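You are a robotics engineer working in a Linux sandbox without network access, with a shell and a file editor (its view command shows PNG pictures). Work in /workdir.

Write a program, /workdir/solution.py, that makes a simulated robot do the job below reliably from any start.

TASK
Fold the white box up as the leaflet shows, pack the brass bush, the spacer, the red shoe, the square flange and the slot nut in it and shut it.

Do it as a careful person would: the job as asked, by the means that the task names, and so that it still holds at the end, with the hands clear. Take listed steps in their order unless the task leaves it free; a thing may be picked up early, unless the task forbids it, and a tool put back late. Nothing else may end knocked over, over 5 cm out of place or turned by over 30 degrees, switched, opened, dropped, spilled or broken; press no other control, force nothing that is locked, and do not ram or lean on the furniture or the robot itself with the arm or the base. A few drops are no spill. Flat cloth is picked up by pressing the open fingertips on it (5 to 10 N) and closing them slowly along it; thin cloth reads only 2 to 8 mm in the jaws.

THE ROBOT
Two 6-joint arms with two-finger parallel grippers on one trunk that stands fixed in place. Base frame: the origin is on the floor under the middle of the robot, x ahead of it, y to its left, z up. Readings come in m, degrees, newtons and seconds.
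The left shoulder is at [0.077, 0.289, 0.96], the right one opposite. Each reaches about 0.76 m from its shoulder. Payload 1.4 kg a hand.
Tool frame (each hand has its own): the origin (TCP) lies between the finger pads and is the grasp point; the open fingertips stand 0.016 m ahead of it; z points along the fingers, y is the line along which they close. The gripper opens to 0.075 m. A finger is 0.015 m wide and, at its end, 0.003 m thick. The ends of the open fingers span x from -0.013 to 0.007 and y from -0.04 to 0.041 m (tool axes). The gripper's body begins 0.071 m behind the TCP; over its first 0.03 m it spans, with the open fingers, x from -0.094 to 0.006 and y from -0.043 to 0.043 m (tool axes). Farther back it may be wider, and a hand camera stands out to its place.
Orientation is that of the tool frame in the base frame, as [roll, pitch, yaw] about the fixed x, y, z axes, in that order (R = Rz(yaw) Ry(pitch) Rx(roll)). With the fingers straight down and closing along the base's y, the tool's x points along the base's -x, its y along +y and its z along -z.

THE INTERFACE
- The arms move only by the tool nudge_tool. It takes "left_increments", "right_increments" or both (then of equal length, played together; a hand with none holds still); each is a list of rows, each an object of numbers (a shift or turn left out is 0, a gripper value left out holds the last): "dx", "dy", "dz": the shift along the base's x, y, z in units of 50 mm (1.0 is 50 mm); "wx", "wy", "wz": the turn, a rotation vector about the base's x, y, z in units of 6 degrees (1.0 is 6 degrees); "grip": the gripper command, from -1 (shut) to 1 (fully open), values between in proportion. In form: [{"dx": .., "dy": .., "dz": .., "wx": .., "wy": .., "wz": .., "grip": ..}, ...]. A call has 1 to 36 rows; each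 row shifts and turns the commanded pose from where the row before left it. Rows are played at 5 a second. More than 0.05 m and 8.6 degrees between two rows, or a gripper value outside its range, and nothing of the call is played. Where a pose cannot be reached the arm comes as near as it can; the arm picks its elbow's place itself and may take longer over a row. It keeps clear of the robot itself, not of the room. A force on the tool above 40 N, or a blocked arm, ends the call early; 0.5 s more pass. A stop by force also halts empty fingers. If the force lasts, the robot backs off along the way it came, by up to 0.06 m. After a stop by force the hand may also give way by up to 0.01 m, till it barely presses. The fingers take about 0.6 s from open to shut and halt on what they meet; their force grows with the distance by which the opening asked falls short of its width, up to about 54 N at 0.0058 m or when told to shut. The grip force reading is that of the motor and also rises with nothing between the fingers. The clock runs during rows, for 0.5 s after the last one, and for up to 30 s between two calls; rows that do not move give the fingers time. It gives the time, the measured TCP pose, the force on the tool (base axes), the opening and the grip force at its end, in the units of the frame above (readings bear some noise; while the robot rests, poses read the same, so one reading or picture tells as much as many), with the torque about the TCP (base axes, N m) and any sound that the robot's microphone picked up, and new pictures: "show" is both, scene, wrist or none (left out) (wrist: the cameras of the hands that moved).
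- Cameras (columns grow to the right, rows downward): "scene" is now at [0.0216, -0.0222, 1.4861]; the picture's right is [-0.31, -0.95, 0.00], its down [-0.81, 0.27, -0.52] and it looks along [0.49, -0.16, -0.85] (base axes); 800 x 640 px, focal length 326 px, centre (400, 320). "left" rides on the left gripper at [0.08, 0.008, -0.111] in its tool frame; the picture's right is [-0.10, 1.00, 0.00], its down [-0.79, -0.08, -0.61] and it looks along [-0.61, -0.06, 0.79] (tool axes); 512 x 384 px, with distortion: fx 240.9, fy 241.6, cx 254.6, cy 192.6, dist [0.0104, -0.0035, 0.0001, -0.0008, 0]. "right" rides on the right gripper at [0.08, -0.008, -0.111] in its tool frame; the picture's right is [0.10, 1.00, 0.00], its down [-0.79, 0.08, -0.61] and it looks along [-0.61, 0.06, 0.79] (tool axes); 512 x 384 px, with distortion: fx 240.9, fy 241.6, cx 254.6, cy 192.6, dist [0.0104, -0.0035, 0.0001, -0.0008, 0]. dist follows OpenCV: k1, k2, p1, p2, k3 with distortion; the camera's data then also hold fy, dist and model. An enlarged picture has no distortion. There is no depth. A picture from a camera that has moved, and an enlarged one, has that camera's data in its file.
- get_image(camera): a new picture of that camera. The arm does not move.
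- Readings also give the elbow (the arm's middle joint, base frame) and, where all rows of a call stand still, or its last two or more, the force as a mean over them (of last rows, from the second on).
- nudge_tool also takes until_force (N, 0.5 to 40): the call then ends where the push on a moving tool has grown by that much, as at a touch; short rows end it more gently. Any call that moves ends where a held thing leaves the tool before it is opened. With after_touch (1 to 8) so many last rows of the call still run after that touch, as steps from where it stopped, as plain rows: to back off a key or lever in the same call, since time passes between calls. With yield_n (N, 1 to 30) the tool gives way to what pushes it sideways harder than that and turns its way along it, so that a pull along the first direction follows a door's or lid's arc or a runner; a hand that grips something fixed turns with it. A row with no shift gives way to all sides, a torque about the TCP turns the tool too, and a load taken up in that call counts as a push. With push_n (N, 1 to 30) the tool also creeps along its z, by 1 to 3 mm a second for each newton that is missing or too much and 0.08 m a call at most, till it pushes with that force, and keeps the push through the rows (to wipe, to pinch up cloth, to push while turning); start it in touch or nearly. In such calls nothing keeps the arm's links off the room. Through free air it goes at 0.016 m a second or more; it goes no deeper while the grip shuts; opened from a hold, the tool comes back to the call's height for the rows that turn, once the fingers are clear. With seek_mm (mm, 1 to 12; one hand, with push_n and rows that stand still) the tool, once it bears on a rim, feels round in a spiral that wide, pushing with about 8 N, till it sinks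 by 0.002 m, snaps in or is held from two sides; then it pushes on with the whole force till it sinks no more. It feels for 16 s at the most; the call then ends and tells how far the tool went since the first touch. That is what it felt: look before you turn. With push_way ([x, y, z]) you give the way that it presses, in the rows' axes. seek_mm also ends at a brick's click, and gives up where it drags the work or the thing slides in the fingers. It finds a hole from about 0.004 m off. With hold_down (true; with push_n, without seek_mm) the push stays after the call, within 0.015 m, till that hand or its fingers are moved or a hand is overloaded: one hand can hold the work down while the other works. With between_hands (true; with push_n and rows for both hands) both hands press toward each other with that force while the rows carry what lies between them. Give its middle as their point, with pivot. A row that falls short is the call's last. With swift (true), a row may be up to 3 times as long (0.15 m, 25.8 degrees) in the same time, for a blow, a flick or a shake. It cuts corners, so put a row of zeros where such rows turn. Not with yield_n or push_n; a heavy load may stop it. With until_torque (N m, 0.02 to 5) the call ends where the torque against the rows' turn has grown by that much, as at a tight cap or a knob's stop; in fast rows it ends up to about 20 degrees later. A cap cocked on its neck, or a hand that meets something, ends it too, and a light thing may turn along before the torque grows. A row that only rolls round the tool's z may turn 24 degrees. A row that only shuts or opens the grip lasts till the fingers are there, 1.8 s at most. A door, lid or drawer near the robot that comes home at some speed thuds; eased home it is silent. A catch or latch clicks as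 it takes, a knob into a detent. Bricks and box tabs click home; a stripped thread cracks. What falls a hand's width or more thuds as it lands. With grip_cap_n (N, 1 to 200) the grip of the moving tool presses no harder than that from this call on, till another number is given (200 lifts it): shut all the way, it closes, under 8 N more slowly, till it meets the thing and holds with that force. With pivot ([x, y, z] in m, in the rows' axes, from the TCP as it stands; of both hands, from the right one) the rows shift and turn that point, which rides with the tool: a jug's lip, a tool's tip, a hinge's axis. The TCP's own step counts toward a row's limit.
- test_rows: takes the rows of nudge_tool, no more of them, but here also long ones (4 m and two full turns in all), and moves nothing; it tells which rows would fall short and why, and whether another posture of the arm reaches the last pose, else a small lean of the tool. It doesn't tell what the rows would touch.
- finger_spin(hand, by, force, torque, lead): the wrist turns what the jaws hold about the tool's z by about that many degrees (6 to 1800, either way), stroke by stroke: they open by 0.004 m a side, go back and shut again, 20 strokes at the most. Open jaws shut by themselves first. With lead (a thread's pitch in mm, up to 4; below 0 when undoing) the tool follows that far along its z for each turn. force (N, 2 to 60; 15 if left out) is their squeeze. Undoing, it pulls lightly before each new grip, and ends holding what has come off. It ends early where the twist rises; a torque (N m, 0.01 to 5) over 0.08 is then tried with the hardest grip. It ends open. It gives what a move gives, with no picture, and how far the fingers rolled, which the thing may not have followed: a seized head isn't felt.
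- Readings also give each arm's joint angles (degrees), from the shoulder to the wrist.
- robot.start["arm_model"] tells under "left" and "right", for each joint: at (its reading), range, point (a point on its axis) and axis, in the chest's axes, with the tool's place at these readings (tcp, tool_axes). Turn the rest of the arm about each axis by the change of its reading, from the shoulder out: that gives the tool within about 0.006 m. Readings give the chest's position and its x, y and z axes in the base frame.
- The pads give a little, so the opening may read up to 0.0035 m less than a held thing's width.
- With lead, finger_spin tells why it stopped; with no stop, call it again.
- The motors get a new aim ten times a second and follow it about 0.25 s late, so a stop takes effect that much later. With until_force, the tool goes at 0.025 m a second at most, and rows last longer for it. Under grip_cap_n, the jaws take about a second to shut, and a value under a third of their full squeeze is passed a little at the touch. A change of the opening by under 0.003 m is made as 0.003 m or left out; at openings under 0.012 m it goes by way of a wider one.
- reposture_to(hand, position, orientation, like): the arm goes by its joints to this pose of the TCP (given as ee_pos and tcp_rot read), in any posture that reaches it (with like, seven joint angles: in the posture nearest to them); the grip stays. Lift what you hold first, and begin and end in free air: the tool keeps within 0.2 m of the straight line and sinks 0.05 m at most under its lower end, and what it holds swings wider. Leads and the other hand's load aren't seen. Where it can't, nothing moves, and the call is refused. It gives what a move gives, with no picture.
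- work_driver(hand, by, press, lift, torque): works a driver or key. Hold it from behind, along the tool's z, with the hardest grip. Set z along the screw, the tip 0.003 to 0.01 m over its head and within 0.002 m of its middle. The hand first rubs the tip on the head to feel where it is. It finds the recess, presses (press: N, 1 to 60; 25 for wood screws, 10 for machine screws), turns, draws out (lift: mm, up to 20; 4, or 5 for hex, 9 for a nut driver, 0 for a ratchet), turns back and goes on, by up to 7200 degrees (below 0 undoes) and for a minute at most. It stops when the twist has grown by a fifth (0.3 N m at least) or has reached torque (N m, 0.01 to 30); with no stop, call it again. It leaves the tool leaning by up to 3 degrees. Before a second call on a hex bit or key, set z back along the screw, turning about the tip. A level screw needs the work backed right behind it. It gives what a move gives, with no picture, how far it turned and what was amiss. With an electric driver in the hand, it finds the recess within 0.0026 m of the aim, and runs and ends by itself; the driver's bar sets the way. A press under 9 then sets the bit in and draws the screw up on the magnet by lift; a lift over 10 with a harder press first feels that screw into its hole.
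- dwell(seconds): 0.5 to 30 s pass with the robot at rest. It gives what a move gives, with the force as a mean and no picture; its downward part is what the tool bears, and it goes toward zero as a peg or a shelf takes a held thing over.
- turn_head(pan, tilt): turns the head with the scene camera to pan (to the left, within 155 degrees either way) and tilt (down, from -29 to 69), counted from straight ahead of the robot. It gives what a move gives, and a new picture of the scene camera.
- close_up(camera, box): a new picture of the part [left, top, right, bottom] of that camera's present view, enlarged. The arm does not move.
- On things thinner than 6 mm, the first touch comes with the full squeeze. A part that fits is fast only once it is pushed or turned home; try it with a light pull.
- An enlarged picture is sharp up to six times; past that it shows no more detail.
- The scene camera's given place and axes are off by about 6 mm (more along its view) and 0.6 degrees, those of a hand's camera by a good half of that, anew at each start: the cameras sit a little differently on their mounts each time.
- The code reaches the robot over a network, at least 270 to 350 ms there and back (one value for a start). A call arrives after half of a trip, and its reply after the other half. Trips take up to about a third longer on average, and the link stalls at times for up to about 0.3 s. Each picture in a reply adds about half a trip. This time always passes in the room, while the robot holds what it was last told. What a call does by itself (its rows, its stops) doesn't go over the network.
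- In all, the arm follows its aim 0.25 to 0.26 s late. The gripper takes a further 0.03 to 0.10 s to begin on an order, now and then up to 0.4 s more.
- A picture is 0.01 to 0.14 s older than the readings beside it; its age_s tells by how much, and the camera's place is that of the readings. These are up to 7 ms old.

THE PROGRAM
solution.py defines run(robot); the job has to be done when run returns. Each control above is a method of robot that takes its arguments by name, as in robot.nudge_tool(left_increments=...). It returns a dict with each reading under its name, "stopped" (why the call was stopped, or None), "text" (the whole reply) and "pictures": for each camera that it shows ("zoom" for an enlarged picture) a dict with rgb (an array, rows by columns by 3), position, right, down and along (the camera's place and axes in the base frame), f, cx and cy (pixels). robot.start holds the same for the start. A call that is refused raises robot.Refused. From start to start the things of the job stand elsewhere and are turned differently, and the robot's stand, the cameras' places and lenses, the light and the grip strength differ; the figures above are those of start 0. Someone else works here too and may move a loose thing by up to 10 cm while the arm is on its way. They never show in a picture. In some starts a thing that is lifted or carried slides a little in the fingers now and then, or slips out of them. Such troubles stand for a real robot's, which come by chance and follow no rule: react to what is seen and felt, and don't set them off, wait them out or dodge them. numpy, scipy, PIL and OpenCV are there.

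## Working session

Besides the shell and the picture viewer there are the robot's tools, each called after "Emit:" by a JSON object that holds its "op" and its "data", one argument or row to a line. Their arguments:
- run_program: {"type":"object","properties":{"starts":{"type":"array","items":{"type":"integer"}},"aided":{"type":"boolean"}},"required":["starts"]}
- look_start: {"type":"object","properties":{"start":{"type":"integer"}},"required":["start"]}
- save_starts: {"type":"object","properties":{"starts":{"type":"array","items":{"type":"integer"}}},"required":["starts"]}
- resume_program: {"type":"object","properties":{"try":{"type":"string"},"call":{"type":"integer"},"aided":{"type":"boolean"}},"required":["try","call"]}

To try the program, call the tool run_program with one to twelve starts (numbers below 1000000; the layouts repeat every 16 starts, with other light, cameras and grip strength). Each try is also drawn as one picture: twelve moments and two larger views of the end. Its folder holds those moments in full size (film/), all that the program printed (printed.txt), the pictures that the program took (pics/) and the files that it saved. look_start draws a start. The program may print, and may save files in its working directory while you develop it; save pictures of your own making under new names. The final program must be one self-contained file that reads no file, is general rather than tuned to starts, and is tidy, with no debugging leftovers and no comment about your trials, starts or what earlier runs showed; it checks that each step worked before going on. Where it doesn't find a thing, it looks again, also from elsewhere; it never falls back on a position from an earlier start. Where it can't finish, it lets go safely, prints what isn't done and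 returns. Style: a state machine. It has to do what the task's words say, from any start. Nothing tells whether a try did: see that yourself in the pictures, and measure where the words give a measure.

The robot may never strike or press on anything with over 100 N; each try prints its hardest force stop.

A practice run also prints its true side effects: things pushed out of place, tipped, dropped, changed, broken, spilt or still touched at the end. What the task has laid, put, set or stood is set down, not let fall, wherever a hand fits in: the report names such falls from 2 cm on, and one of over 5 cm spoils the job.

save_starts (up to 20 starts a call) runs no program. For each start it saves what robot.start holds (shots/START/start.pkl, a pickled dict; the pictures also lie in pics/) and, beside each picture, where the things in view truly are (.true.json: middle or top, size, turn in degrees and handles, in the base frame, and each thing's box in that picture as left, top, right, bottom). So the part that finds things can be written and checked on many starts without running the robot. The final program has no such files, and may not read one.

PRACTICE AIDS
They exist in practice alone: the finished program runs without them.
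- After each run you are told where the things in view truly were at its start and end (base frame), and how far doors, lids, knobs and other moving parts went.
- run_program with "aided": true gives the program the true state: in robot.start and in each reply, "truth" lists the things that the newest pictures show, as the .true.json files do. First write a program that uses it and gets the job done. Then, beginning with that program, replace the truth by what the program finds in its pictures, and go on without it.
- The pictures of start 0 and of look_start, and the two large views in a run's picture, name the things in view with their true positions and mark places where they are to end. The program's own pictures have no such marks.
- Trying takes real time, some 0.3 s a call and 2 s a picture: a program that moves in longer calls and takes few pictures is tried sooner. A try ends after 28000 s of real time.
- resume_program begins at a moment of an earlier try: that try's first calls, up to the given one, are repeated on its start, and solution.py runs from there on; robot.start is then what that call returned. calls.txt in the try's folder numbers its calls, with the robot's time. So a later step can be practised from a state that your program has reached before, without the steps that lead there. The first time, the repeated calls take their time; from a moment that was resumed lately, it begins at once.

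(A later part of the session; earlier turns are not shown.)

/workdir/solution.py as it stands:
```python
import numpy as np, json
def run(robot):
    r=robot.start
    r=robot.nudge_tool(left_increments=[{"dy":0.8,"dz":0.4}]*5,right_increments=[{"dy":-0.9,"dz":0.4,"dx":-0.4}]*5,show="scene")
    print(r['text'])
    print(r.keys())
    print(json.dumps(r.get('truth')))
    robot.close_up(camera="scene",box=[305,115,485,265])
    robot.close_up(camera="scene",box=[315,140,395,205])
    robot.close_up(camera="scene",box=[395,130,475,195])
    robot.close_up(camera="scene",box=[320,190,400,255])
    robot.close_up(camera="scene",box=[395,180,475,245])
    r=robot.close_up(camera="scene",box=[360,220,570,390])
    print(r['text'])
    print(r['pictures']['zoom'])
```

Emit:
{"op": "run_program", "data": {
  "starts": [0],
  "aided": true
}}

```text
start 0: the program crashed; ended at 0 s after 1 calls; force stops 0; side effects: none; picture: runs/003_start0/film.png
truly, at the start (base frame, m): white box middle [0.467, -0.279, 0.741], turned 169.0 degrees; brass bush middle [0.462, -0.057, 0.75], turned -96.0 degrees; white box inside top [0.466, -0.281, 0.743], turned 169.0 degrees; spacer middle [0.469, 0.146, 0.748], turned -168.0 degrees; red shoe middle [0.529, -0.047, 0.749], turned -159.0 degrees; square flange middle [0.462, 0.038, 0.748], turned -134.0 degrees; slot nut middle [0.66, 0.035, 0.75], turned -171.0 degrees; white box right side middle [0.357, -0.258, 0.741], turned to -0.0 degrees (shut 90.0, open 0.0); white box right front ear middle [0.378, -0.153, 0.741], turned to -0.0 degrees (shut 90.0, open 0.0); white box right back ear middle [0.338, -0.362, 0.741], turned to 0.0 degrees (shut 90.0, open 0.0); black collet nut middle [0.439, 0.259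, 0.752], turned 0.0 degrees; white box front wall middle [0.486, -0.175, 0.741], turned to -0.0 degrees (shut 90.0, open 0.0); white box wall top middle [0.492, -0.147, 0.741], turned to -0.0 degrees (shut 90.0, open 0.0); white box back wall middle [0.447, -0.384, 0.741], turned to -0.0 degrees (shut 90.0, open 0.0); white box inner wall middle [0.497, -0.12, 0.741], turned to -0.0 degrees (shut 90.0, open 0.0); spring collet middle [0.559, 0.204, 0.762], turned 0.0 degrees
truly, at the end (base frame, m): white box middle [0.467, -0.279, 0.741], turned 169.0 degrees; brass bush middle [0.462, -0.057, 0.75], turned -96.0 degrees; white box inside top [0.466, -0.281, 0.743], turned 169.0 degrees; spacer middle [0.469, 0.146, 0.748], turned -168.0 degrees; red shoe middle [0.529, -0.047, 0.749], turned -159.0 degrees; square flange middle [0.462, 0.038, 0.748], turned -134.0 degrees; slot nut middle [0.66, 0.035, 0.75], turned -171.0 degrees; white box right side middle [0.357, -0.258, 0.741], turned to -0.0 degrees (shut 90.0, open 0.0); white box right front ear middle [0.378, -0.153, 0.741], turned to -0.0 degrees (shut 90.0, open 0.0); white box right back ear middle [0.338, -0.362, 0.741], turned to 0.0 degrees (shut 90.0, open 0.0); black collet nut middle [0.439, 0.259, 0.752], turned 0.0 degrees; white box front wall middle [0.486, -0.175, 0.741], turned to -0.0 degrees (shut 90.0, open 0.0); white box wall top middle [0.492, -0.147, 0.741], turned to -0.0 degrees (shut 90.0, open 0.0); white box back wall middle [0.447, -0.384, 0.741], turned to -0.0 degrees (shut 90.0, open 0.0); white box inner wall middle [0.497, -0.12, 0.741], turned to -0.0 degrees (shut 90.0, open 0.0); spring collet middle [0.559, 0.204, 0.762], turned 0.0 degrees
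truly, parts that move: white box right side turns from 90 (shut) to 0 (open) degrees: -0 at the start, -0 to -0 on the way, -0 at the end; white box right front ear turns from 90 (shut) to 0 (open) degrees: -0 at the start, -0 to -0 on the way, -0 at the end; white box right back ear turns from 90 (shut) to 0 (open) degrees: 0 at the start, 0 to 0 on the way, 0 at the end; white box front wall turns from 90 (shut) to 0 (open) degrees: -0 at the start, -0 to -0 on the way, -0 at the end; white box wall top turns from 90 (shut) to 0 (open) degrees: -0 at the start, -0 to -0 on the way, -0 at the end; white box back wall turns from 90 (shut) to 0 (open) degrees: -0 at the start, -0 to -0 on the way, -0 at the end; white box inner wall turns from 90 (shut) to 0 (open) degrees: -0 at the start, -0 to -0 on the way, -0 at the end
Traceback (most recent call last):
  File "solution.py", line 4, in run
    r=robot.nudge_tool(left_increments=[{"dy":0.8,"dz":0.4}]*5,right_increments=[{"dy":-0.9,"dz":0.4,"dx":-0.4}]*5,show="scene")
Refused: row 1 steps farther than a row can; nothing moved
```

```bash
cd /workdir; sed -i 's/\[{"dy":0.8,"dz":0.4}\]\*5/[{"dy":0.7,"dz":0.4}]*6/; s/\[{"dy":-0.9,"dz":0.4,"dx":-0.4}\]\*5/[{"dy":-0.8,"dz":0.3,"dx":-0.4}]*6/' solution.py
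```

```text
(no output)
```

Emit:
{"op": "run_program", "data": {
  "starts": [0],
  "aided": true
}}

```text
start 0: the program ran to its end; ended at 5 s after 7 calls; force stops 0; side effects: none; picture: runs/004_start0/film.png
truly, at the start (base frame, m): white box middle [0.467, -0.279, 0.741], turned 169.0 degrees; brass bush middle [0.462, -0.057, 0.75], turned -96.0 degrees; white box inside top [0.466, -0.281, 0.743], turned 169.0 degrees; spacer middle [0.469, 0.146, 0.748], turned -168.0 degrees; red shoe middle [0.529, -0.047, 0.749], turned -159.0 degrees; square flange middle [0.462, 0.038, 0.748], turned -134.0 degrees; slot nut middle [0.66, 0.035, 0.75], turned -171.0 degrees; white box right side middle [0.357, -0.258, 0.741], turned to -0.0 degrees (shut 90.0, open 0.0); white box right front ear middle [0.378, -0.153, 0.741], turned to -0.0 degrees (shut 90.0, open 0.0); white box right back ear middle [0.338, -0.362, 0.741], turned to 0.0 degrees (shut 90.0, open 0.0); black collet nut middle [0.439, 0.259, 0.752], turned 0.0 degrees; white box front wall middle [0.486, -0.175, 0.741], turned to -0.0 degrees (shut 90.0, open 0.0); white box wall top middle [0.492, -0.147, 0.741], turned to -0.0 degrees (shut 90.0, open 0.0); white box back wall middle [0.447, -0.384, 0.741], turned to -0.0 degrees (shut 90.0, open 0.0); white box inner wall middle [0.497, -0.12, 0.741], turned to -0.0 degrees (shut 90.0, open 0.0); spring collet middle [0.559, 0.204, 0.762], turned 0.0 degrees
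truly, at the end (base frame, m): white box middle [0.467, -0.279, 0.741], turned 169.0 degrees; brass bush middle [0.462, -0.057, 0.75], turned -96.0 degrees; white box inside top [0.466, -0.281, 0.743], turned 169.0 degrees; spacer middle [0.469, 0.146, 0.748], turned -168.0 degrees; red shoe middle [0.529, -0.047, 0.749], turned -159.0 degrees; square flange middle [0.462, 0.038, 0.748], turned -134.0 degrees; slot nut middle [0.66, 0.035, 0.75], turned -171.0 degrees; black collet nut middle [0.439, 0.259, 0.752], turned 0.0 degrees; white box right back ear middle [0.338, -0.362, 0.741], turned to 0.0 degrees (shut 90.0, open 0.0); white box right lid wing middle [0.328, -0.467, 0.741], turned to 0.0 degrees (shut 90.0, open 0.0); black collet nut middle [0.439, 0.344, 0.752], turned 0.0 degrees; white box right side middle [0.357, -0.258, 0.741], turned to -0.0 degrees (shut 90.0, open 0.0); white box back wall middle [0.447, -0.384, 0.741], turned to -0.0 degrees (shut 90.0, open 0.0); black collet nut middle [0.439, 0.429, 0.752], turned 0.0 degrees; spring collet middle [0.559, 0.259, 0.762], turned 0.0 degrees; white box lid middle [0.428, -0.483, 0.741], turned to -0.0 degrees (shut 90.0, open 0.0)
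truly, parts that move: white box right side turns from 90 (shut) to 0 (open) degrees: -0 at the start, -0 to -0 on the way, -0 at the end; white box right front ear turns from 90 (shut) to 0 (open) degrees: -0 at the start, -0 to -0 on the way, -0 at the end; white box right back ear turns from 90 (shut) to 0 (open) degrees: 0 at the start, 0 to 0 on the way, 0 at the end; white box front wall turns from 90 (shut) to 0 (open) degrees: -0 at the start, -0 to -0 on the way, -0 at the end; white box wall top turns from 90 (shut) to 0 (open) degrees: -0 at the start, -0 to -0 on the way, -0 at the end; white box back wall turns from 90 (shut) to 0 (open) degrees: -0 at the start, -0 to -0 on the way, -0 at the end; white box inner wall turns from 90 (shut) to 0 (open) degrees: -0 at the start, -0 to -0 on the way, -0 at the end; white box right lid wing turns from 90 (shut) to 0 (open) degrees: 0 at the start, 0 to 0 on the way, 0 at the end
centre": [0.328, -0.467, 0.741], "handles": [[0.312, -0.475, 0.741]], "moves": "turns", "axis": [0.19, 0.98, 0.0], "pivot": [0.347, -0.467, 0.741], "now": 0.0, "shut_open": [90.0, 0.0]}, {"name": "black collet nut", "centre": [0.439, 0.344, 0.752], "size": [0.042, 0.042, 0.023], "yaw": 0.0, "tilt": 0, "foot_top_z": [0.74, 0.763]}, {"name": "white box right side", "centre": [0.357, -0.258, 0.741], "moves": "turns", "axis": [0.19, 0.98, 0.0], "pivot": [0.382, -0.263, 0.741], "now": -0.0, "shut_open": [90.0, 0.0]}, {"name": "white box back wall", "centre": [0.447, -0.384, 0.741], "moves": "turns", "axis": [-0.98, 0.19, 0.0], "pivot": [0.451, -0.359, 0.741], "now": -0.0, "shut_open": [90.0, 0.0]}, {"name": "black collet nut", "centre": [0.439, 0.429, 0.752], "size": [0.042, 0.042, 0.023], "yaw": 0.0, "tilt": 0, "foot_top_z": [0.74, 0.763]},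 {"name": "spring collet", "centre": [0.559, 0.259, 0.762], "size": [0.025, 0.025, 0.034], "yaw": 0.0, "tilt": 0, "foot_top_z": [0.745, 0.779]}, {"name": "white box lid", "centre": [0.428, -0.483, 0.741], "moves": "turns", "axis": [-0.98, 0.19, 0.0], "pivot": [0.442, -0.407, 0.741], "now": -0.0, "shut_open": [90.0, 0.0]}]
3.77 times; it has an f, cx and cy of its own
{'position': array([ 0.0216, -0.0222,  1.4861]), 'right': array([-0.3112, -0.9503,  0.    ]), 'down': array([-0.8121,  0.266 , -0.5193]), 'along': array([ 0.4935, -0.1616, -0.8546]), 'f': 1226.0, 'cx': 155.3, 'cy': 376.5, 'age_s': 0.03, 'rgb': array([[[183, 179, 166],
        [187, 182, 168],
        [186, 182, 168],
        ...,
        [ 27,  26,  26],
        [ 25,  24,  24],
        [ 28,  27,  25]],

       [[185, 179, 166],
        [187, 182, 168],
        [187, 182, 168],
        ...,
        [ 29,  28,  26],
        [ 28,  27,  26],
        [ 29,  29,  28]],

       [[190, 183, 170],
        [192, 187, 174],
        [195, 190, 177],
        ...,
        [ 30,  29,  28],
        [ 29,  28,  28],
        [ 28,  28,  26]],

       ...,

       [[ 45,  42,  37],
        [ 45,  42,  36],
        [ 45,  42,  36],
        ...,
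        [100, 100,  97],
        [100, 100,  97],
        [101, 101,  99]],

       [[ 42,  39,  33],
        [ 44,  41,  35],
        [ 45,  40,  35],
        ...,
        [102, 100,  98],
        [101, 100,  97],
        [102, 102,  99]],

       [[ 45,  42,  37],
        [ 46,  42,  37],
        [ 45,  41,  35],
        ...,
        [101, 100,  98],
        [101,  99,  98],
        [102, 102,  98]]], shape=(640, 800, 3), dtype=uint8)}
```

```bash
cd /workdir; ls -R runs/004_start0; head -22 runs/004_start0/printed.txt | cut -c1-600; cat runs/004_start0/calls.txt
```

```text
runs/004_start0:
calls.txt
film
film.png
pics
printed.txt
solution.py

runs/004_start0/film:
00_0s.png
01_0s.png
02_0s.png
03_2s.png
04_2s.png
05_2s.png
06_2s.png
07_2s.png
08_2s.png
09_5s.png
10_5s.png
11_5s.png

runs/004_start0/pics:
000_left.json
000_left.png
000_right.json
000_right.png
000_scene.json
000_scene.png
001_scene.json
001_scene.png
002_zoom.json
002_zoom.png
003_zoom.json
003_zoom.png
004_zoom.json
004_zoom.png
005_zoom.json
005_zoom.png
006_zoom.json
006_zoom.png
007_zoom.json
007_zoom.png
time_s: 1.5
left_ee_pos: [0.3192, 0.239, 1.0289]
left_tcp_rot: [-180.0, 0.0, -180.0]
left_ft_force: [-0.3, -0.1, -1.6]
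left_torque: [0.02, -0.01, 0.0]
left_finger_gap: 0.075
left_grip_force: 0.1
left_joint angles: [11.4, 9.1, 0.0, 83.6, 87.3, 90.0, 11.3]
left_elbow: [0.1211, 0.2881, 1.2211]
right_ee_pos: [0.255, -0.3684, 1.0335]
right_tcp_rot: [180.0, 0.2, -180.0]
right_ft_force: [2.8, -0.7, 0.7]
right_torque: [-0.02, -0.01, -0.02]
right_finger_gap: 0.075
right_grip_force: 0.2
right_joint angles: [-16.0, -4.2, 0.0, 96.4, 87.6, 89.9, -16.0]
right_elbow: [0.0612, -0.3002, 1.2232]
right hand out of reach, approached as far as the arm can: row 4 (row 4: joint 4 at its end (1 is at the shoulder); short by 0.023 m and 0.0 degrees)
left joints allow a turn about the tool's z of: [130.0, -110.0]
right joints allow a turn about the tool's z of: [80.0, -40.0]
chest position: [0.0001, -0.0001, 0.96]
chest axes: [[1.0, 0.0, 0.0], [0.0, 1.0, 0.0], [0.0, 0.0, 1.0]]
1 1.5 s nudge_tool
2 2.1 s close_up
3 2.6 s close_up
4 3.1 s close_up
5 3.7 s close_up
6 4.2 s close_up
7 4.8 s close_up
```

View /workdir/runs/004_start0/pics/002_zoom.png

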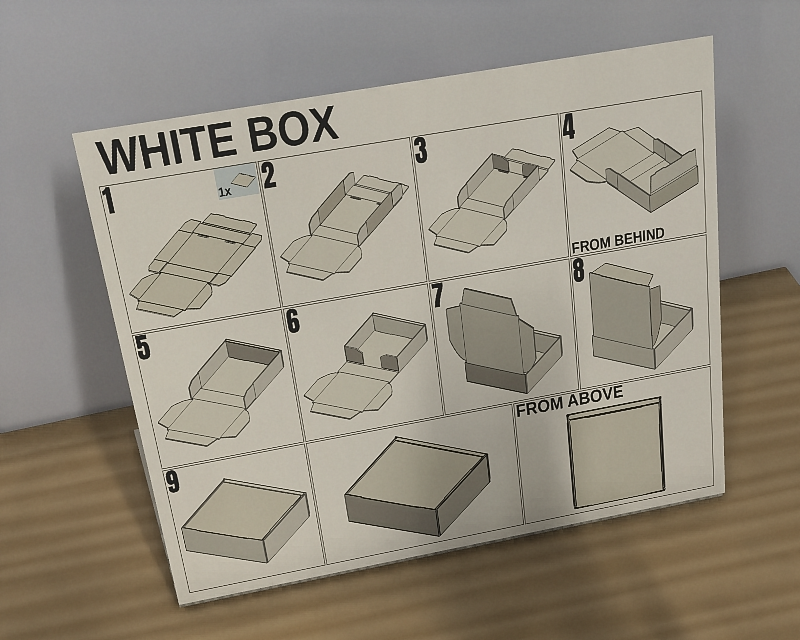

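View /workdir/runs/004_start0/pics/007_zoom.png

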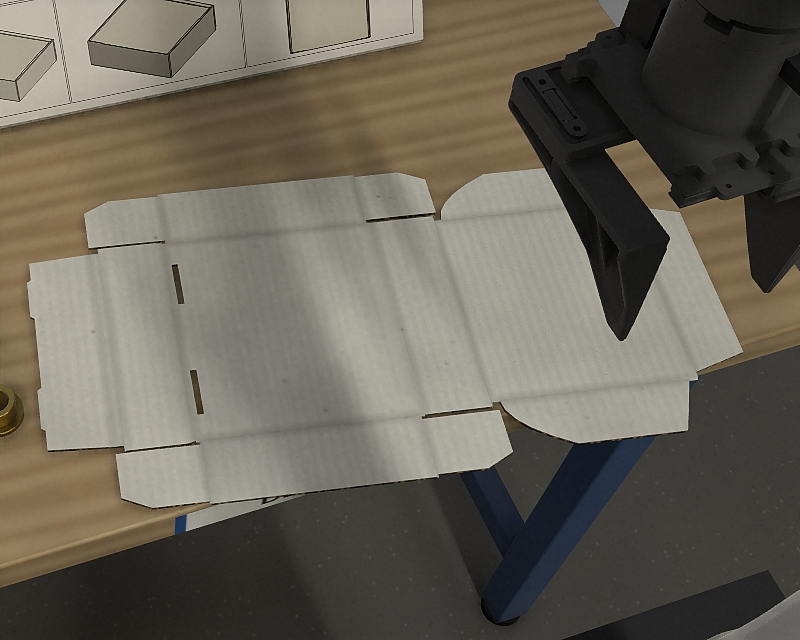

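View /workdir/runs/004_start0/film.png

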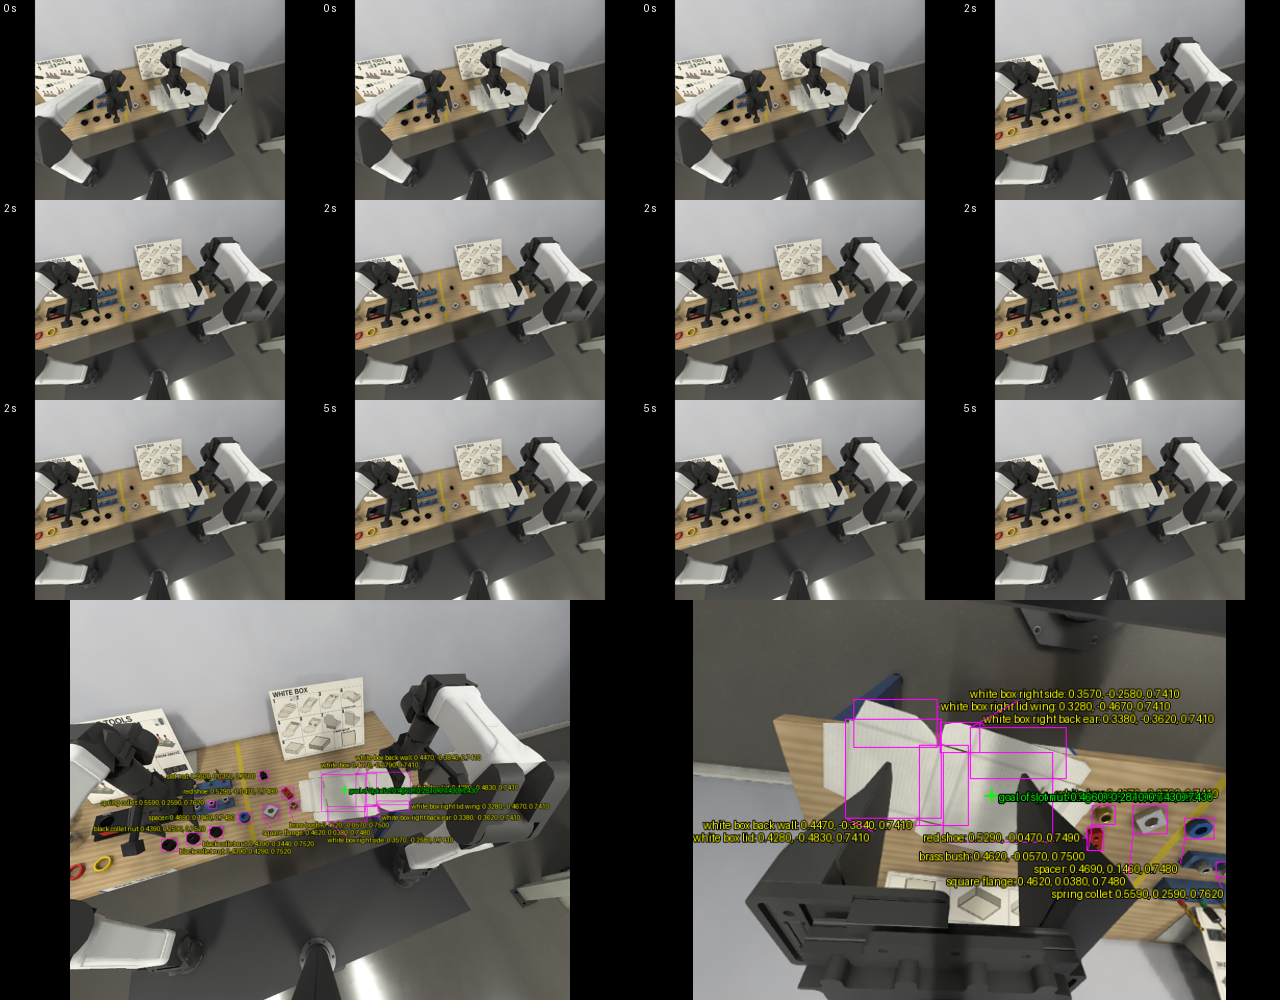

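```bash
cd /workdir; python3 -c "
import cv2,numpy as np
I=[cv2.imread(f'runs/004_start0/pics/00{i}_zoom.png') for i in (3,4,5,6)]
print([i.shape for i in I])
cv2.imwrite('tmp/l.png',np.vstack([np.hstack(I[:2]),np.hstack(I[2:])]))
"; sed -n 22,40p runs/004_start0/printed.txt | cut -c1-400
```

```text
[(640, 800, 3), (640, 800, 3), (640, 800, 3), (640, 800, 3)]
chest axes: [[1.0, 0.0, 0.0], [0.0, 1.0, 0.0], [0.0, 0.0, 1.0]]
head pan, tilt: [-18.1, 58.7]
dict_keys(['stopped', 'text', 'time_s', 'left_ee_pos', 'left_tcp_rot', 'left_ft_force', 'left_torque', 'left_finger_gap', 'left_grip_force', 'left_joint angles', 'left_elbow', 'right_ee_pos', 'right_tcp_rot', 'right_ft_force', 'right_torque', 'right_finger_gap', 'right_grip_force', 'right_joint angles', 'right_elbow', 'right hand out of reach, approached as far as the arm can', "left joints allow 
[{"name": "white box", "centre": [0.467, -0.279, 0.741], "size": [0.173, 0.163, 0.003], "yaw": 169.0, "tilt": 0, "foot_top_z": [0.74, 0.743]}, {"name": "brass bush", "centre": [0.462, -0.057, 0.75], "size": [0.038, 0.038, 0.02], "yaw": -96.0, "tilt": 0, "foot_top_z": [0.74, 0.76]}, {"name": "white box inside", "top": [0.466, -0.281, 0.743], "size": [0.146, 0.126], "yaw": 169.0}, {"name": "spacer",
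3.77 times; it has an f, cx and cy of its own
{'position': array([ 0.0216, -0.0222,  1.4861]), 'right': array([-0.3112, -0.9503,  0.    ]), 'down': array([-0.8121,  0.266 , -0.5193]), 'along': array([ 0.4935, -0.1616, -0.8546]), 'f': 1226.0, 'cx': 155.3, 'cy': 376.5, 'age_s': 0.03, 'rgb': array([[[183, 179, 166],
        [187, 182, 168],
        [186, 182, 168],
        ...,
        [ 27,  26,  26],
        [ 25,  24,  24],
        [ 28,  27,  25]],

       [[185, 179, 166],
        [187, 182, 168],
        [187, 182, 168],
        ...,
        [ 29,  28,  26],
        [ 28,  27,  26],
```

View /workdir/tmp/l.png

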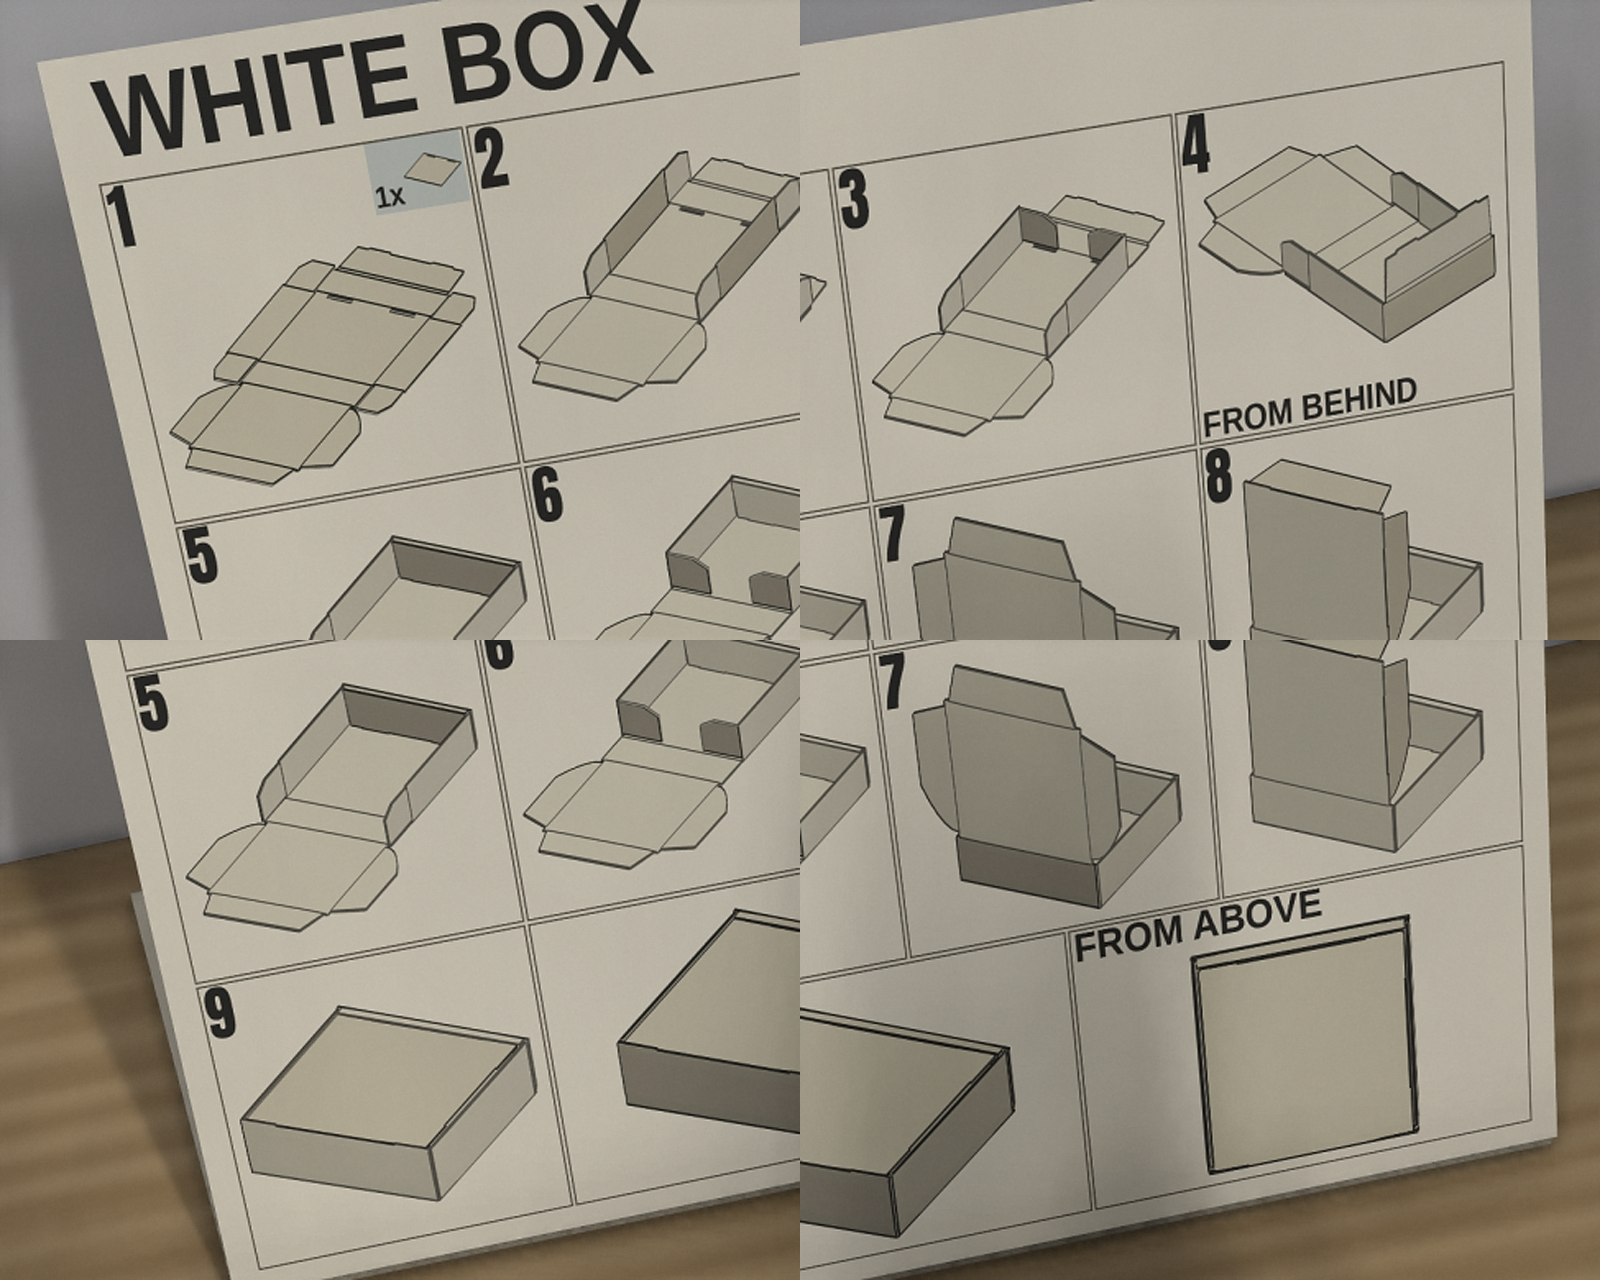

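```bash
cd /workdir; mkdir -p dev; cat > dev/kin.py <<'E'
import numpy as np, pickle
from scipy.spatial.transform import Rotation as Rot
class Kin:
    def __init__(s, model, chest=(0,0,0.96)):
        idx=[0,1,3,4,5,6]
        s.at=np.array(model['at'])[idx]; s.rng=np.array(model['range'])[idx]
        s.pt=np.array(model['point'])[idx]+chest; s.ax=np.array(model['axis'])[idx]
        s.ax/=np.linalg.norm(s.ax,axis=1)[:,None]
        s.tcp=np.array(model['tcp'])+chest; s.R0=Rot.from_matrix(np.array(model['tool_axes']).T).as_matrix()
    def fk(s,q,full=False):
        R=np.eye(3); t=np.zeros(3); P=[];A=[]
        for i in range(6):
            p=R@s.pt[i]+t; a=R@s.ax[i]; P.append(p);A.append(a)
            Q=Rot.from_rotvec(a*np.radians(q[i]-s.at[i])).as_matrix()
            R=Q@R; t=Q@(t-p)+p
        p=R@s.tcp+t
        if full: return p,R@s.R0,np.array(P),np.array(A)
        return p,R@s.R0
    def jac(s,q):
        p,R,P,A=s.fk(q,True)
        return np.vstack([np.cross(A,p-P).T,A.T])
    def ik(s,p,R,q0=None,it=60):
        q=np.array(s.at if q0 is None else q0,float)
        for _ in range(it):
            pp,RR,P,A=s.fk(q,True)
            e=np.r_[p-pp,0.2*Rot.from_matrix(R@RR.T).as_rotvec()]
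            if np.linalg.norm(e)<1e-5: break
            J=np.vstack([np.cross(A,pp-P).T,0.2*A.T])
            d=np.degrees(J.T@np.linalg.solve(J@J.T+1e-4*np.eye(6),e))
            q=np.clip(q+d*min(1,20/np.abs(d).max()),s.rng[:,0],s.rng[:,1])
        return q,np.linalg.norm(e)
def load(s=0):
    d=pickle.load(open(f'/workdir/shots/{s}/start.pkl','rb'))
    return {h:Kin(d['arm_model'][h]) for h in('left','right')}
E
cat > solution.py <<'E'
import numpy as np, json, os
from scipy.spatial.transform import Rotation as Rot
def pose(r,h): return np.array(r[h+'_ee_pos']),Rot.from_euler('xyz',r[h+'_tcp_rot'],degrees=True)
def rows(p0,R0,p1,R1,grip=None):
    d=np.array(p1)-p0; w=np.degrees((R1*R0.inv()).as_rotvec())
    n=int(max(1,np.ceil(np.linalg.norm(d)/0.04),np.ceil(np.linalg.norm(w)/8)))
    row=dict(zip(['dx','dy','dz','wx','wy','wz'],map(float,np.r_[d/n/0.05,w/n/6])))
    if grip is not None: row['grip']=grip
    return [row]*n
def proj(c,p):
    d=np.array(p)-c['position']; z=d@c['along']
    return c['cx']+c['f']*(d@c['right'])/z, c['cy']+c['f']*(d@c['down'])/z
def run(robot):
    print(os.getcwd(),os.listdir('.'),os.path.exists('/workdir/dev/kin.py'))
    r=robot.start; cam=r['pictures']['scene']
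    def pr(tag,r,h='right'): print(tag,r[h+'_ee_pos'],r[h+'_tcp_rot'],r[h+'_ft_force'],r[h+'_finger_gap'],r[h+'_joint angles'],r['stopped'],r['time_s'])
    p,R=pose(r,'left')
    r=robot.nudge_tool(left_increments=rows(p,R,[0.3,0.45,1.0],R))
    pr('L',r,'left')
    for i in range(3):
        r=robot.nudge_tool(left_increments=[{}]); pr('L0',r,'left')
    for i in range(6):
        r=robot.nudge_tool(left_increments=[{'dz':0.02}]); pr('Lz+1',r,'left')
    for i in range(6):
        r=robot.nudge_tool(left_increments=[{'dz':-0.02}]); pr('Lz-1',r,'left')
    for i in range(6):
        r=robot.nudge_tool(left_increments=[{'dy':-0.02}]); pr('Ly-1',r,'left')
    for i in range(6):
        r=robot.nudge_tool(left_increments=[{'dx':0.02}]); pr('Lx+1',r,'left')
    p,R=pose(r,'right')
    P=np.array([0.36,-0.0,1.05])
    view=(P+[0,-0.04,0]-cam['position']); view/=np.linalg.norm(view)
    z=np.cross(view,[1,0,0]); z/=np.linalg.norm(z); z*=np.sign(z[1])
    x0=-view; 
    for k,(a,g) in enumerate([(0,1),(0,-1),(90,-1),(90,1),(45,1),(-90,1)]):
        R1=Rot.from_matrix(np.c_[x0,np.cross(z,x0),z])*Rot.from_euler('z',a,degrees=True)
        r=robot.nudge_tool(right_increments=rows(p,R,P,R1,g)+[{}]*2); p,R=P,R1
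        pr('R',r); print(R1.as_euler('xyz',degrees=True))
        u,v=proj(cam,P-z*0.07)
        robot.close_up(camera='scene',box=[u-100,v-80,u+100,v+80])
    r=robot.get_image(camera='right')
E
```

```text
(no output)
```

Emit:
{"op": "run_program", "data": {
  "starts": [0]
}}

```text
start 0: the program ran to its end; ended at 51 s after 41 calls; force stops 0; side effects: none; picture: runs/005_start0/film.png
truly, at the start (base frame, m): white box middle [0.467, -0.279, 0.741], turned 169.0 degrees; brass bush middle [0.462, -0.057, 0.75], turned -96.0 degrees; white box inside top [0.466, -0.281, 0.743], turned 169.0 degrees; spacer middle [0.469, 0.146, 0.748], turned -168.0 degrees; red shoe middle [0.529, -0.047, 0.749], turned -159.0 degrees; square flange middle [0.462, 0.038, 0.748], turned -134.0 degrees; slot nut middle [0.66, 0.035, 0.75], turned -171.0 degrees; white box right side middle [0.357, -0.258, 0.741], turned to -0.0 degrees (shut 90.0, open 0.0); white box right front ear middle [0.378, -0.153, 0.741], turned to -0.0 degrees (shut 90.0, open 0.0); white box right back ear middle [0.338, -0.362, 0.741], turned to 0.0 degrees (shut 90.0, open 0.0); black collet nut middle [0.439, 0.259, 0.752], turned 0.0 degrees; white box front wall middle [0.486, -0.175, 0.741], turned to -0.0 degrees (shut 90.0, open 0.0); white box wall top middle [0.492, -0.147, 0.741], turned to -0.0 degrees (shut 90.0, open 0.0); white box back wall middle [0.447, -0.384, 0.741], turned to -0.0 degrees (shut 90.0, open 0.0); white box inner wall middle [0.497, -0.12, 0.741], turned to -0.0 degrees (shut 90.0, open 0.0); spring collet middle [0.559, 0.204, 0.762], turned 0.0 degrees
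truly, at the end (base frame, m): white box middle [0.467, -0.279, 0.741], turned 169.0 degrees; brass bush middle [0.462, -0.057, 0.75], turned -96.0 degrees; white box inside top [0.466, -0.281, 0.743], turned 169.0 degrees; spacer middle [0.469, 0.146, 0.748], turned -168.0 degrees; red shoe middle [0.529, -0.047, 0.749], turned -159.0 degrees; square flange middle [0.462, 0.038, 0.748], turned -134.0 degrees; slot nut middle [0.66, 0.035, 0.75], turned -171.0 degrees; black collet nut middle [0.439, 0.429, 0.752], turned 0.0 degrees; black collet nut middle [0.439, 0.344, 0.752], turned 0.0 degrees; white box right front ear middle [0.378, -0.153, 0.741], turned to -0.0 degrees (shut 90.0, open 0.0); black collet nut middle [0.439, 0.259, 0.752], turned 0.0 degrees; white box inner wall middle [0.497, -0.12, 0.741], turned to -0.0 degrees (shut 90.0, open 0.0); yellow marker ring middle [0.439, 0.649, 0.747], turned 0.0 degrees; white box wall top middle [0.492, -0.147, 0.741], turned to -0.0 degrees (shut 90.0, open 0.0); white box front wall middle [0.486, -0.175, 0.741], turned to -0.0 degrees (shut 90.0, open 0.0); spring collet middle [0.559, 0.314, 0.762], turned 0.0 degrees
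truly, parts that move: white box right side turns from 90 (shut) to 0 (open) degrees: -0 at the start, -0 to -0 on the way, -0 at the end; white box right front ear turns from 90 (shut) to 0 (open) degrees: -0 at the start, -0 to -0 on the way, -0 at the end; white box right back ear turns from 90 (shut) to 0 (open) degrees: 0 at the start, 0 to 0 on the way, 0 at the end; white box front wall turns from 90 (shut) to 0 (open) degrees: -0 at the start, -0 to -0 on the way, -0 at the end; white box wall top turns from 90 (shut) to 0 (open) degrees: -0 at the start, -0 to -0 on the way, -0 at the end; white box back wall turns from 90 (shut) to 0 (open) degrees: -0 at the start, -0 to -0 on the way, -0 at the end; white box inner wall turns from 90 (shut) to 0 (open) degrees: -0 at the start, -0 to -0 on the way, -0 at the end
5] 0.075 [-27.8, 11.2, 0.0, 87.8, 81.4, 90.0, -28.1] None 19.7
Ly-1 [0.2999, 0.4494, 0.9997] [-179.8, -0.4, 179.6] [1.5, 1.5, 1.4] 0.075 [-27.7, 11.2, 0.0, 87.8, 81.4, 90.0, -28.1] None 20.8
Ly-1 [0.3001, 0.4485, 0.9998] [-179.8, -0.4, 179.4] [1.9, 2.1, 1.7] 0.075 [-27.5, 11.1, 0.0, 88.0, 81.4, 90.0, -28.1] None 21.9
Ly-1 [0.2993, 0.4473, 0.9991] [-179.8, -0.4, 179.4] [2.7, 1.1, 1.7] 0.075 [-27.4, 10.8, 0.0, 88.4, 81.3, 90.0, -28.0] None 22.9
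Ly-1 [0.2993, 0.4472, 0.9991] [-179.8, -0.4, 179.4] [2.1, 2.0, 1.8] 0.075 [-27.4, 10.8, 0.0, 88.4, 81.3, 90.0, -28.0] None 24.0
Ly-1 [0.2992, 0.4453, 0.9991] [-179.8, -0.4, 179.3] [2.6, 1.6, 1.6] 0.075 [-27.1, 10.5, 0.0, 88.8, 81.1, 90.0, -27.7] None 25.1
Lx+1 [0.2994, 0.4454, 0.9991] [-179.8, -0.4, 179.3] [-1.7, -0.7, -1.2] 0.075 [-27.1, 10.6, 0.0, 88.7, 81.1, 90.0, -27.8] None 26.1
Lx+1 [0.3005, 0.4453, 0.9992] [-179.9, -0.3, 179.3] [-1.9, -1.3, -0.3] 0.075 [-27.0, 10.8, 0.0, 88.4, 81.1, 90.0, -27.6] None 27.2
Lx+1 [0.3022, 0.4455, 0.9997] [-179.9, -0.2, 179.3] [-2.7, -0.3, -1.3] 0.075 [-26.9, 11.0, 0.0, 88.1, 81.1, 90.0, -27.5] None 28.3
Lx+1 [0.304, 0.4459, 0.9998] [-179.9, -0.1, 179.4] [-1.4, -0.9, -1.4] 0.075 [-26.8, 11.3, 0.0, 87.6, 81.2, 90.0, -27.4] None 29.4
Lx+1 [0.3041, 0.4459, 0.9998] [-180.0, -0.1, 179.3] [-2.3, -1.1, -1.1] 0.075 [-26.8, 11.3, 0.0, 87.6, 81.2, 90.0, -27.4] None 30.4
Lx+1 [0.3056, 0.4456, 1.0002] [-180.0, 0.0, 179.4] [-1.5, -0.3, -1.5] 0.075 [-26.6, 11.5, 0.0, 87.3, 81.2, 90.0, -27.2] None 31.5
R [0.357, -0.0145, 1.0466] [101.6, -49.2, 173.2] [-0.2, -0.4, 1.0] 0.075 [19.5, 13.6, 0.0, 127.0, -26.8, 18.9, 117.1] None 35.0
[ 93.81105633 -52.15130875 176.98898983]
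R [0.3567, -0.0144, 1.0461] [101.6, -49.4, 173.2] [-0.6, -0.3, -0.6] 0.0 [19.5, 13.7, 0.0, 127.2, -27.2, 19.0, 117.4] None 37.4
[ 93.81105633 -52.15130875 176.98898983]
R [0.3577, -0.0161, 1.0457] [103.0, -52.4, 172.5] [-2.0, -0.5, 0.0] 0.0 [19.2, 13.9, 0.0, 126.4, -24.1, 18.1, 118.0] None 39.0
[-92.95653904 -37.75030537   1.8110616 ]
R [0.3578, -0.0159, 1.046] [103.0, -52.6, 172.5] [0.9, 0.1, 0.0] 0.0749 [19.2, 13.8, 0.0, 126.4, -24.2, 18.1, 118.4] None 41.4
[-92.95653904 -37.75030537   1.8110616 ]
R [0.3572, -0.0158, 1.0457] [98.6, -8.3, 177.4] [0.5, 1.4, -1.5] 0.0749 [19.3, 11.0, 0.0, 122.8, -20.7, 22.3, 76.9] None 44.4
[-108.00882327  -82.4199064    17.86149108]
R [0.359, -0.0168, 1.0465] [-84.2, 53.4, 1.2] [0.1, -1.1, -1.0] 0.0749 [24.0, 0.2, 0.0, 143.6, -61.2, 27.7, -29.8] None 49.7
[  92.95653904   37.75030537 -178.1889384 ]
```

```bash
cd /workdir; head -19 runs/005_start0/printed.txt | cut -c1-200; python3 -c "
import cv2,numpy as np,glob
F=sorted(glob.glob('runs/005_start0/pics/*zoom.png'))
I=[cv2.resize(cv2.imread(f),None,fx=0.66,fy=0.66) for f in F]
I=[(255*(i/255.)**0.6).astype('uint8') for i in I]
cv2.imwrite('tmp/l.png',np.vstack([np.hstack(I[:3]),np.hstack(I[3:])]))
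"
```

```text
/workdir/runs/005_start0 ['.link', 'solution.py', 'printed.txt', 'pics'] True
L [0.3022, 0.452, 1.0019] [179.9, 0.0, 179.9] [-2.9, -1.5, -2.0] 0.075 [-27.9, 11.5, 0.0, 87.0, 81.5, 90.1, -28.0] None 2.5
L0 [0.302, 0.4528, 1.0014] [179.9, 0.0, -180.0] [-1.8, -0.7, 0.5] 0.075 [-28.1, 11.6, 0.0, 87.0, 81.4, 90.1, -28.1] None 3.6
L0 [0.302, 0.4528, 1.0014] [179.9, 0.0, -180.0] [-2.0, -0.6, -0.2] 0.075 [-28.1, 11.6, 0.0, 87.0, 81.4, 90.1, -28.1] None 4.6
L0 [0.302, 0.4528, 1.0014] [179.9, 0.0, 179.9] [-0.9, -1.3, -0.3] 0.075 [-28.1, 11.6, 0.0, 87.0, 81.4, 90.1, -28.1] None 5.8
Lz+1 [0.3018, 0.4526, 1.0022] [-180.0, -0.1, 179.9] [-1.1, -0.4, -1.7] 0.075 [-28.1, 11.6, 0.0, 86.7, 81.7, 90.1, -28.1] None 6.8
Lz+1 [0.3016, 0.4526, 1.0027] [-180.0, -0.1, 179.9] [-1.3, -1.0, -1.7] 0.075 [-28.0, 11.6, 0.0, 86.6, 81.9, 90.1, -28.1] None 7.9
Lz+1 [0.3013, 0.4518, 1.0033] [180.0, -0.2, 179.8] [0.2, 0.1, -1.7] 0.075 [-28.0, 11.6, 0.0, 86.5, 82.1, 90.1, -28.1] None 9.0
Lz+1 [0.3015, 0.4518, 1.0033] [180.0, -0.2, 179.8] [0.1, -0.5, -0.8] 0.075 [-28.0, 11.6, 0.0, 86.5, 82.1, 90.1, -28.1] None 10.0
Lz+1 [0.3015, 0.4518, 1.0034] [180.0, -0.2, 179.8] [-2.0, -0.8, -1.3] 0.075 [-28.0, 11.6, 0.0, 86.5, 82.1, 90.1, -28.1] None 11.1
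Lz+1 [0.3012, 0.452, 1.0046] [-179.9, -0.2, 179.9] [-0.7, -0.1, -2.6] 0.075 [-28.0, 11.6, 0.0, 86.3, 82.4, 90.1, -28.1] None 12.2
Lz-1 [0.3014, 0.452, 1.0047] [180.0, -0.2, 179.9] [2.1, 2.1, 1.2] 0.075 [-28.0, 11.6, 0.0, 86.3, 82.3, 90.0, -28.1] None 13.2
Lz-1 [0.3003, 0.4511, 1.0036] [-179.9, -0.4, 179.9] [3.2, 1.3, 1.3] 0.075 [-28.0, 11.4, 0.0, 86.7, 82.3, 90.0, -28.1] None 14.3
Lz-1 [0.2997, 0.451, 1.0025] [-179.8, -0.4, 179.9] [2.7, 0.4, 1.0] 0.075 [-28.0, 11.4, 0.0, 86.9, 82.1, 90.0, -28.1] None 15.4
Lz-1 [0.2997, 0.451, 1.0025] [-179.8, -0.4, 179.9] [1.6, 0.9, 1.2] 0.075 [-28.0, 11.4, 0.0, 87.0, 82.1, 90.0, -28.1] None 16.5
Lz-1 [0.2992, 0.4509, 1.0009] [-179.8, -0.4, 179.9] [1.5, 0.8, 2.1] 0.075 [-28.0, 11.3, 0.0, 87.5, 81.7, 90.0, -28.1] None 17.6
Lz-1 [0.3, 0.4504, 0.9998] [-179.9, -0.4, 179.7] [1.1, 1.2, 2.4] 0.075 [-27.8, 11.3, 0.0, 87.7, 81.4, 90.0, -28.1] None 18.7
Ly-1 [0.2996, 0.45, 0.9997] [-179.8, -0.4, 179.7] [3.3, 1.6, 1.5] 0.075 [-27.8, 11.2, 0.0, 87.8, 81.4, 90.0, -28.1] None 19.7
Ly-1 [0.2999, 0.4494, 0.9997] [-179.8, -0.4, 179.6] [1.5, 1.5, 1.4] 0.075 [-27.7, 11.2, 0.0, 87.8, 81.4, 90.0, -28.1] None 20.8
```

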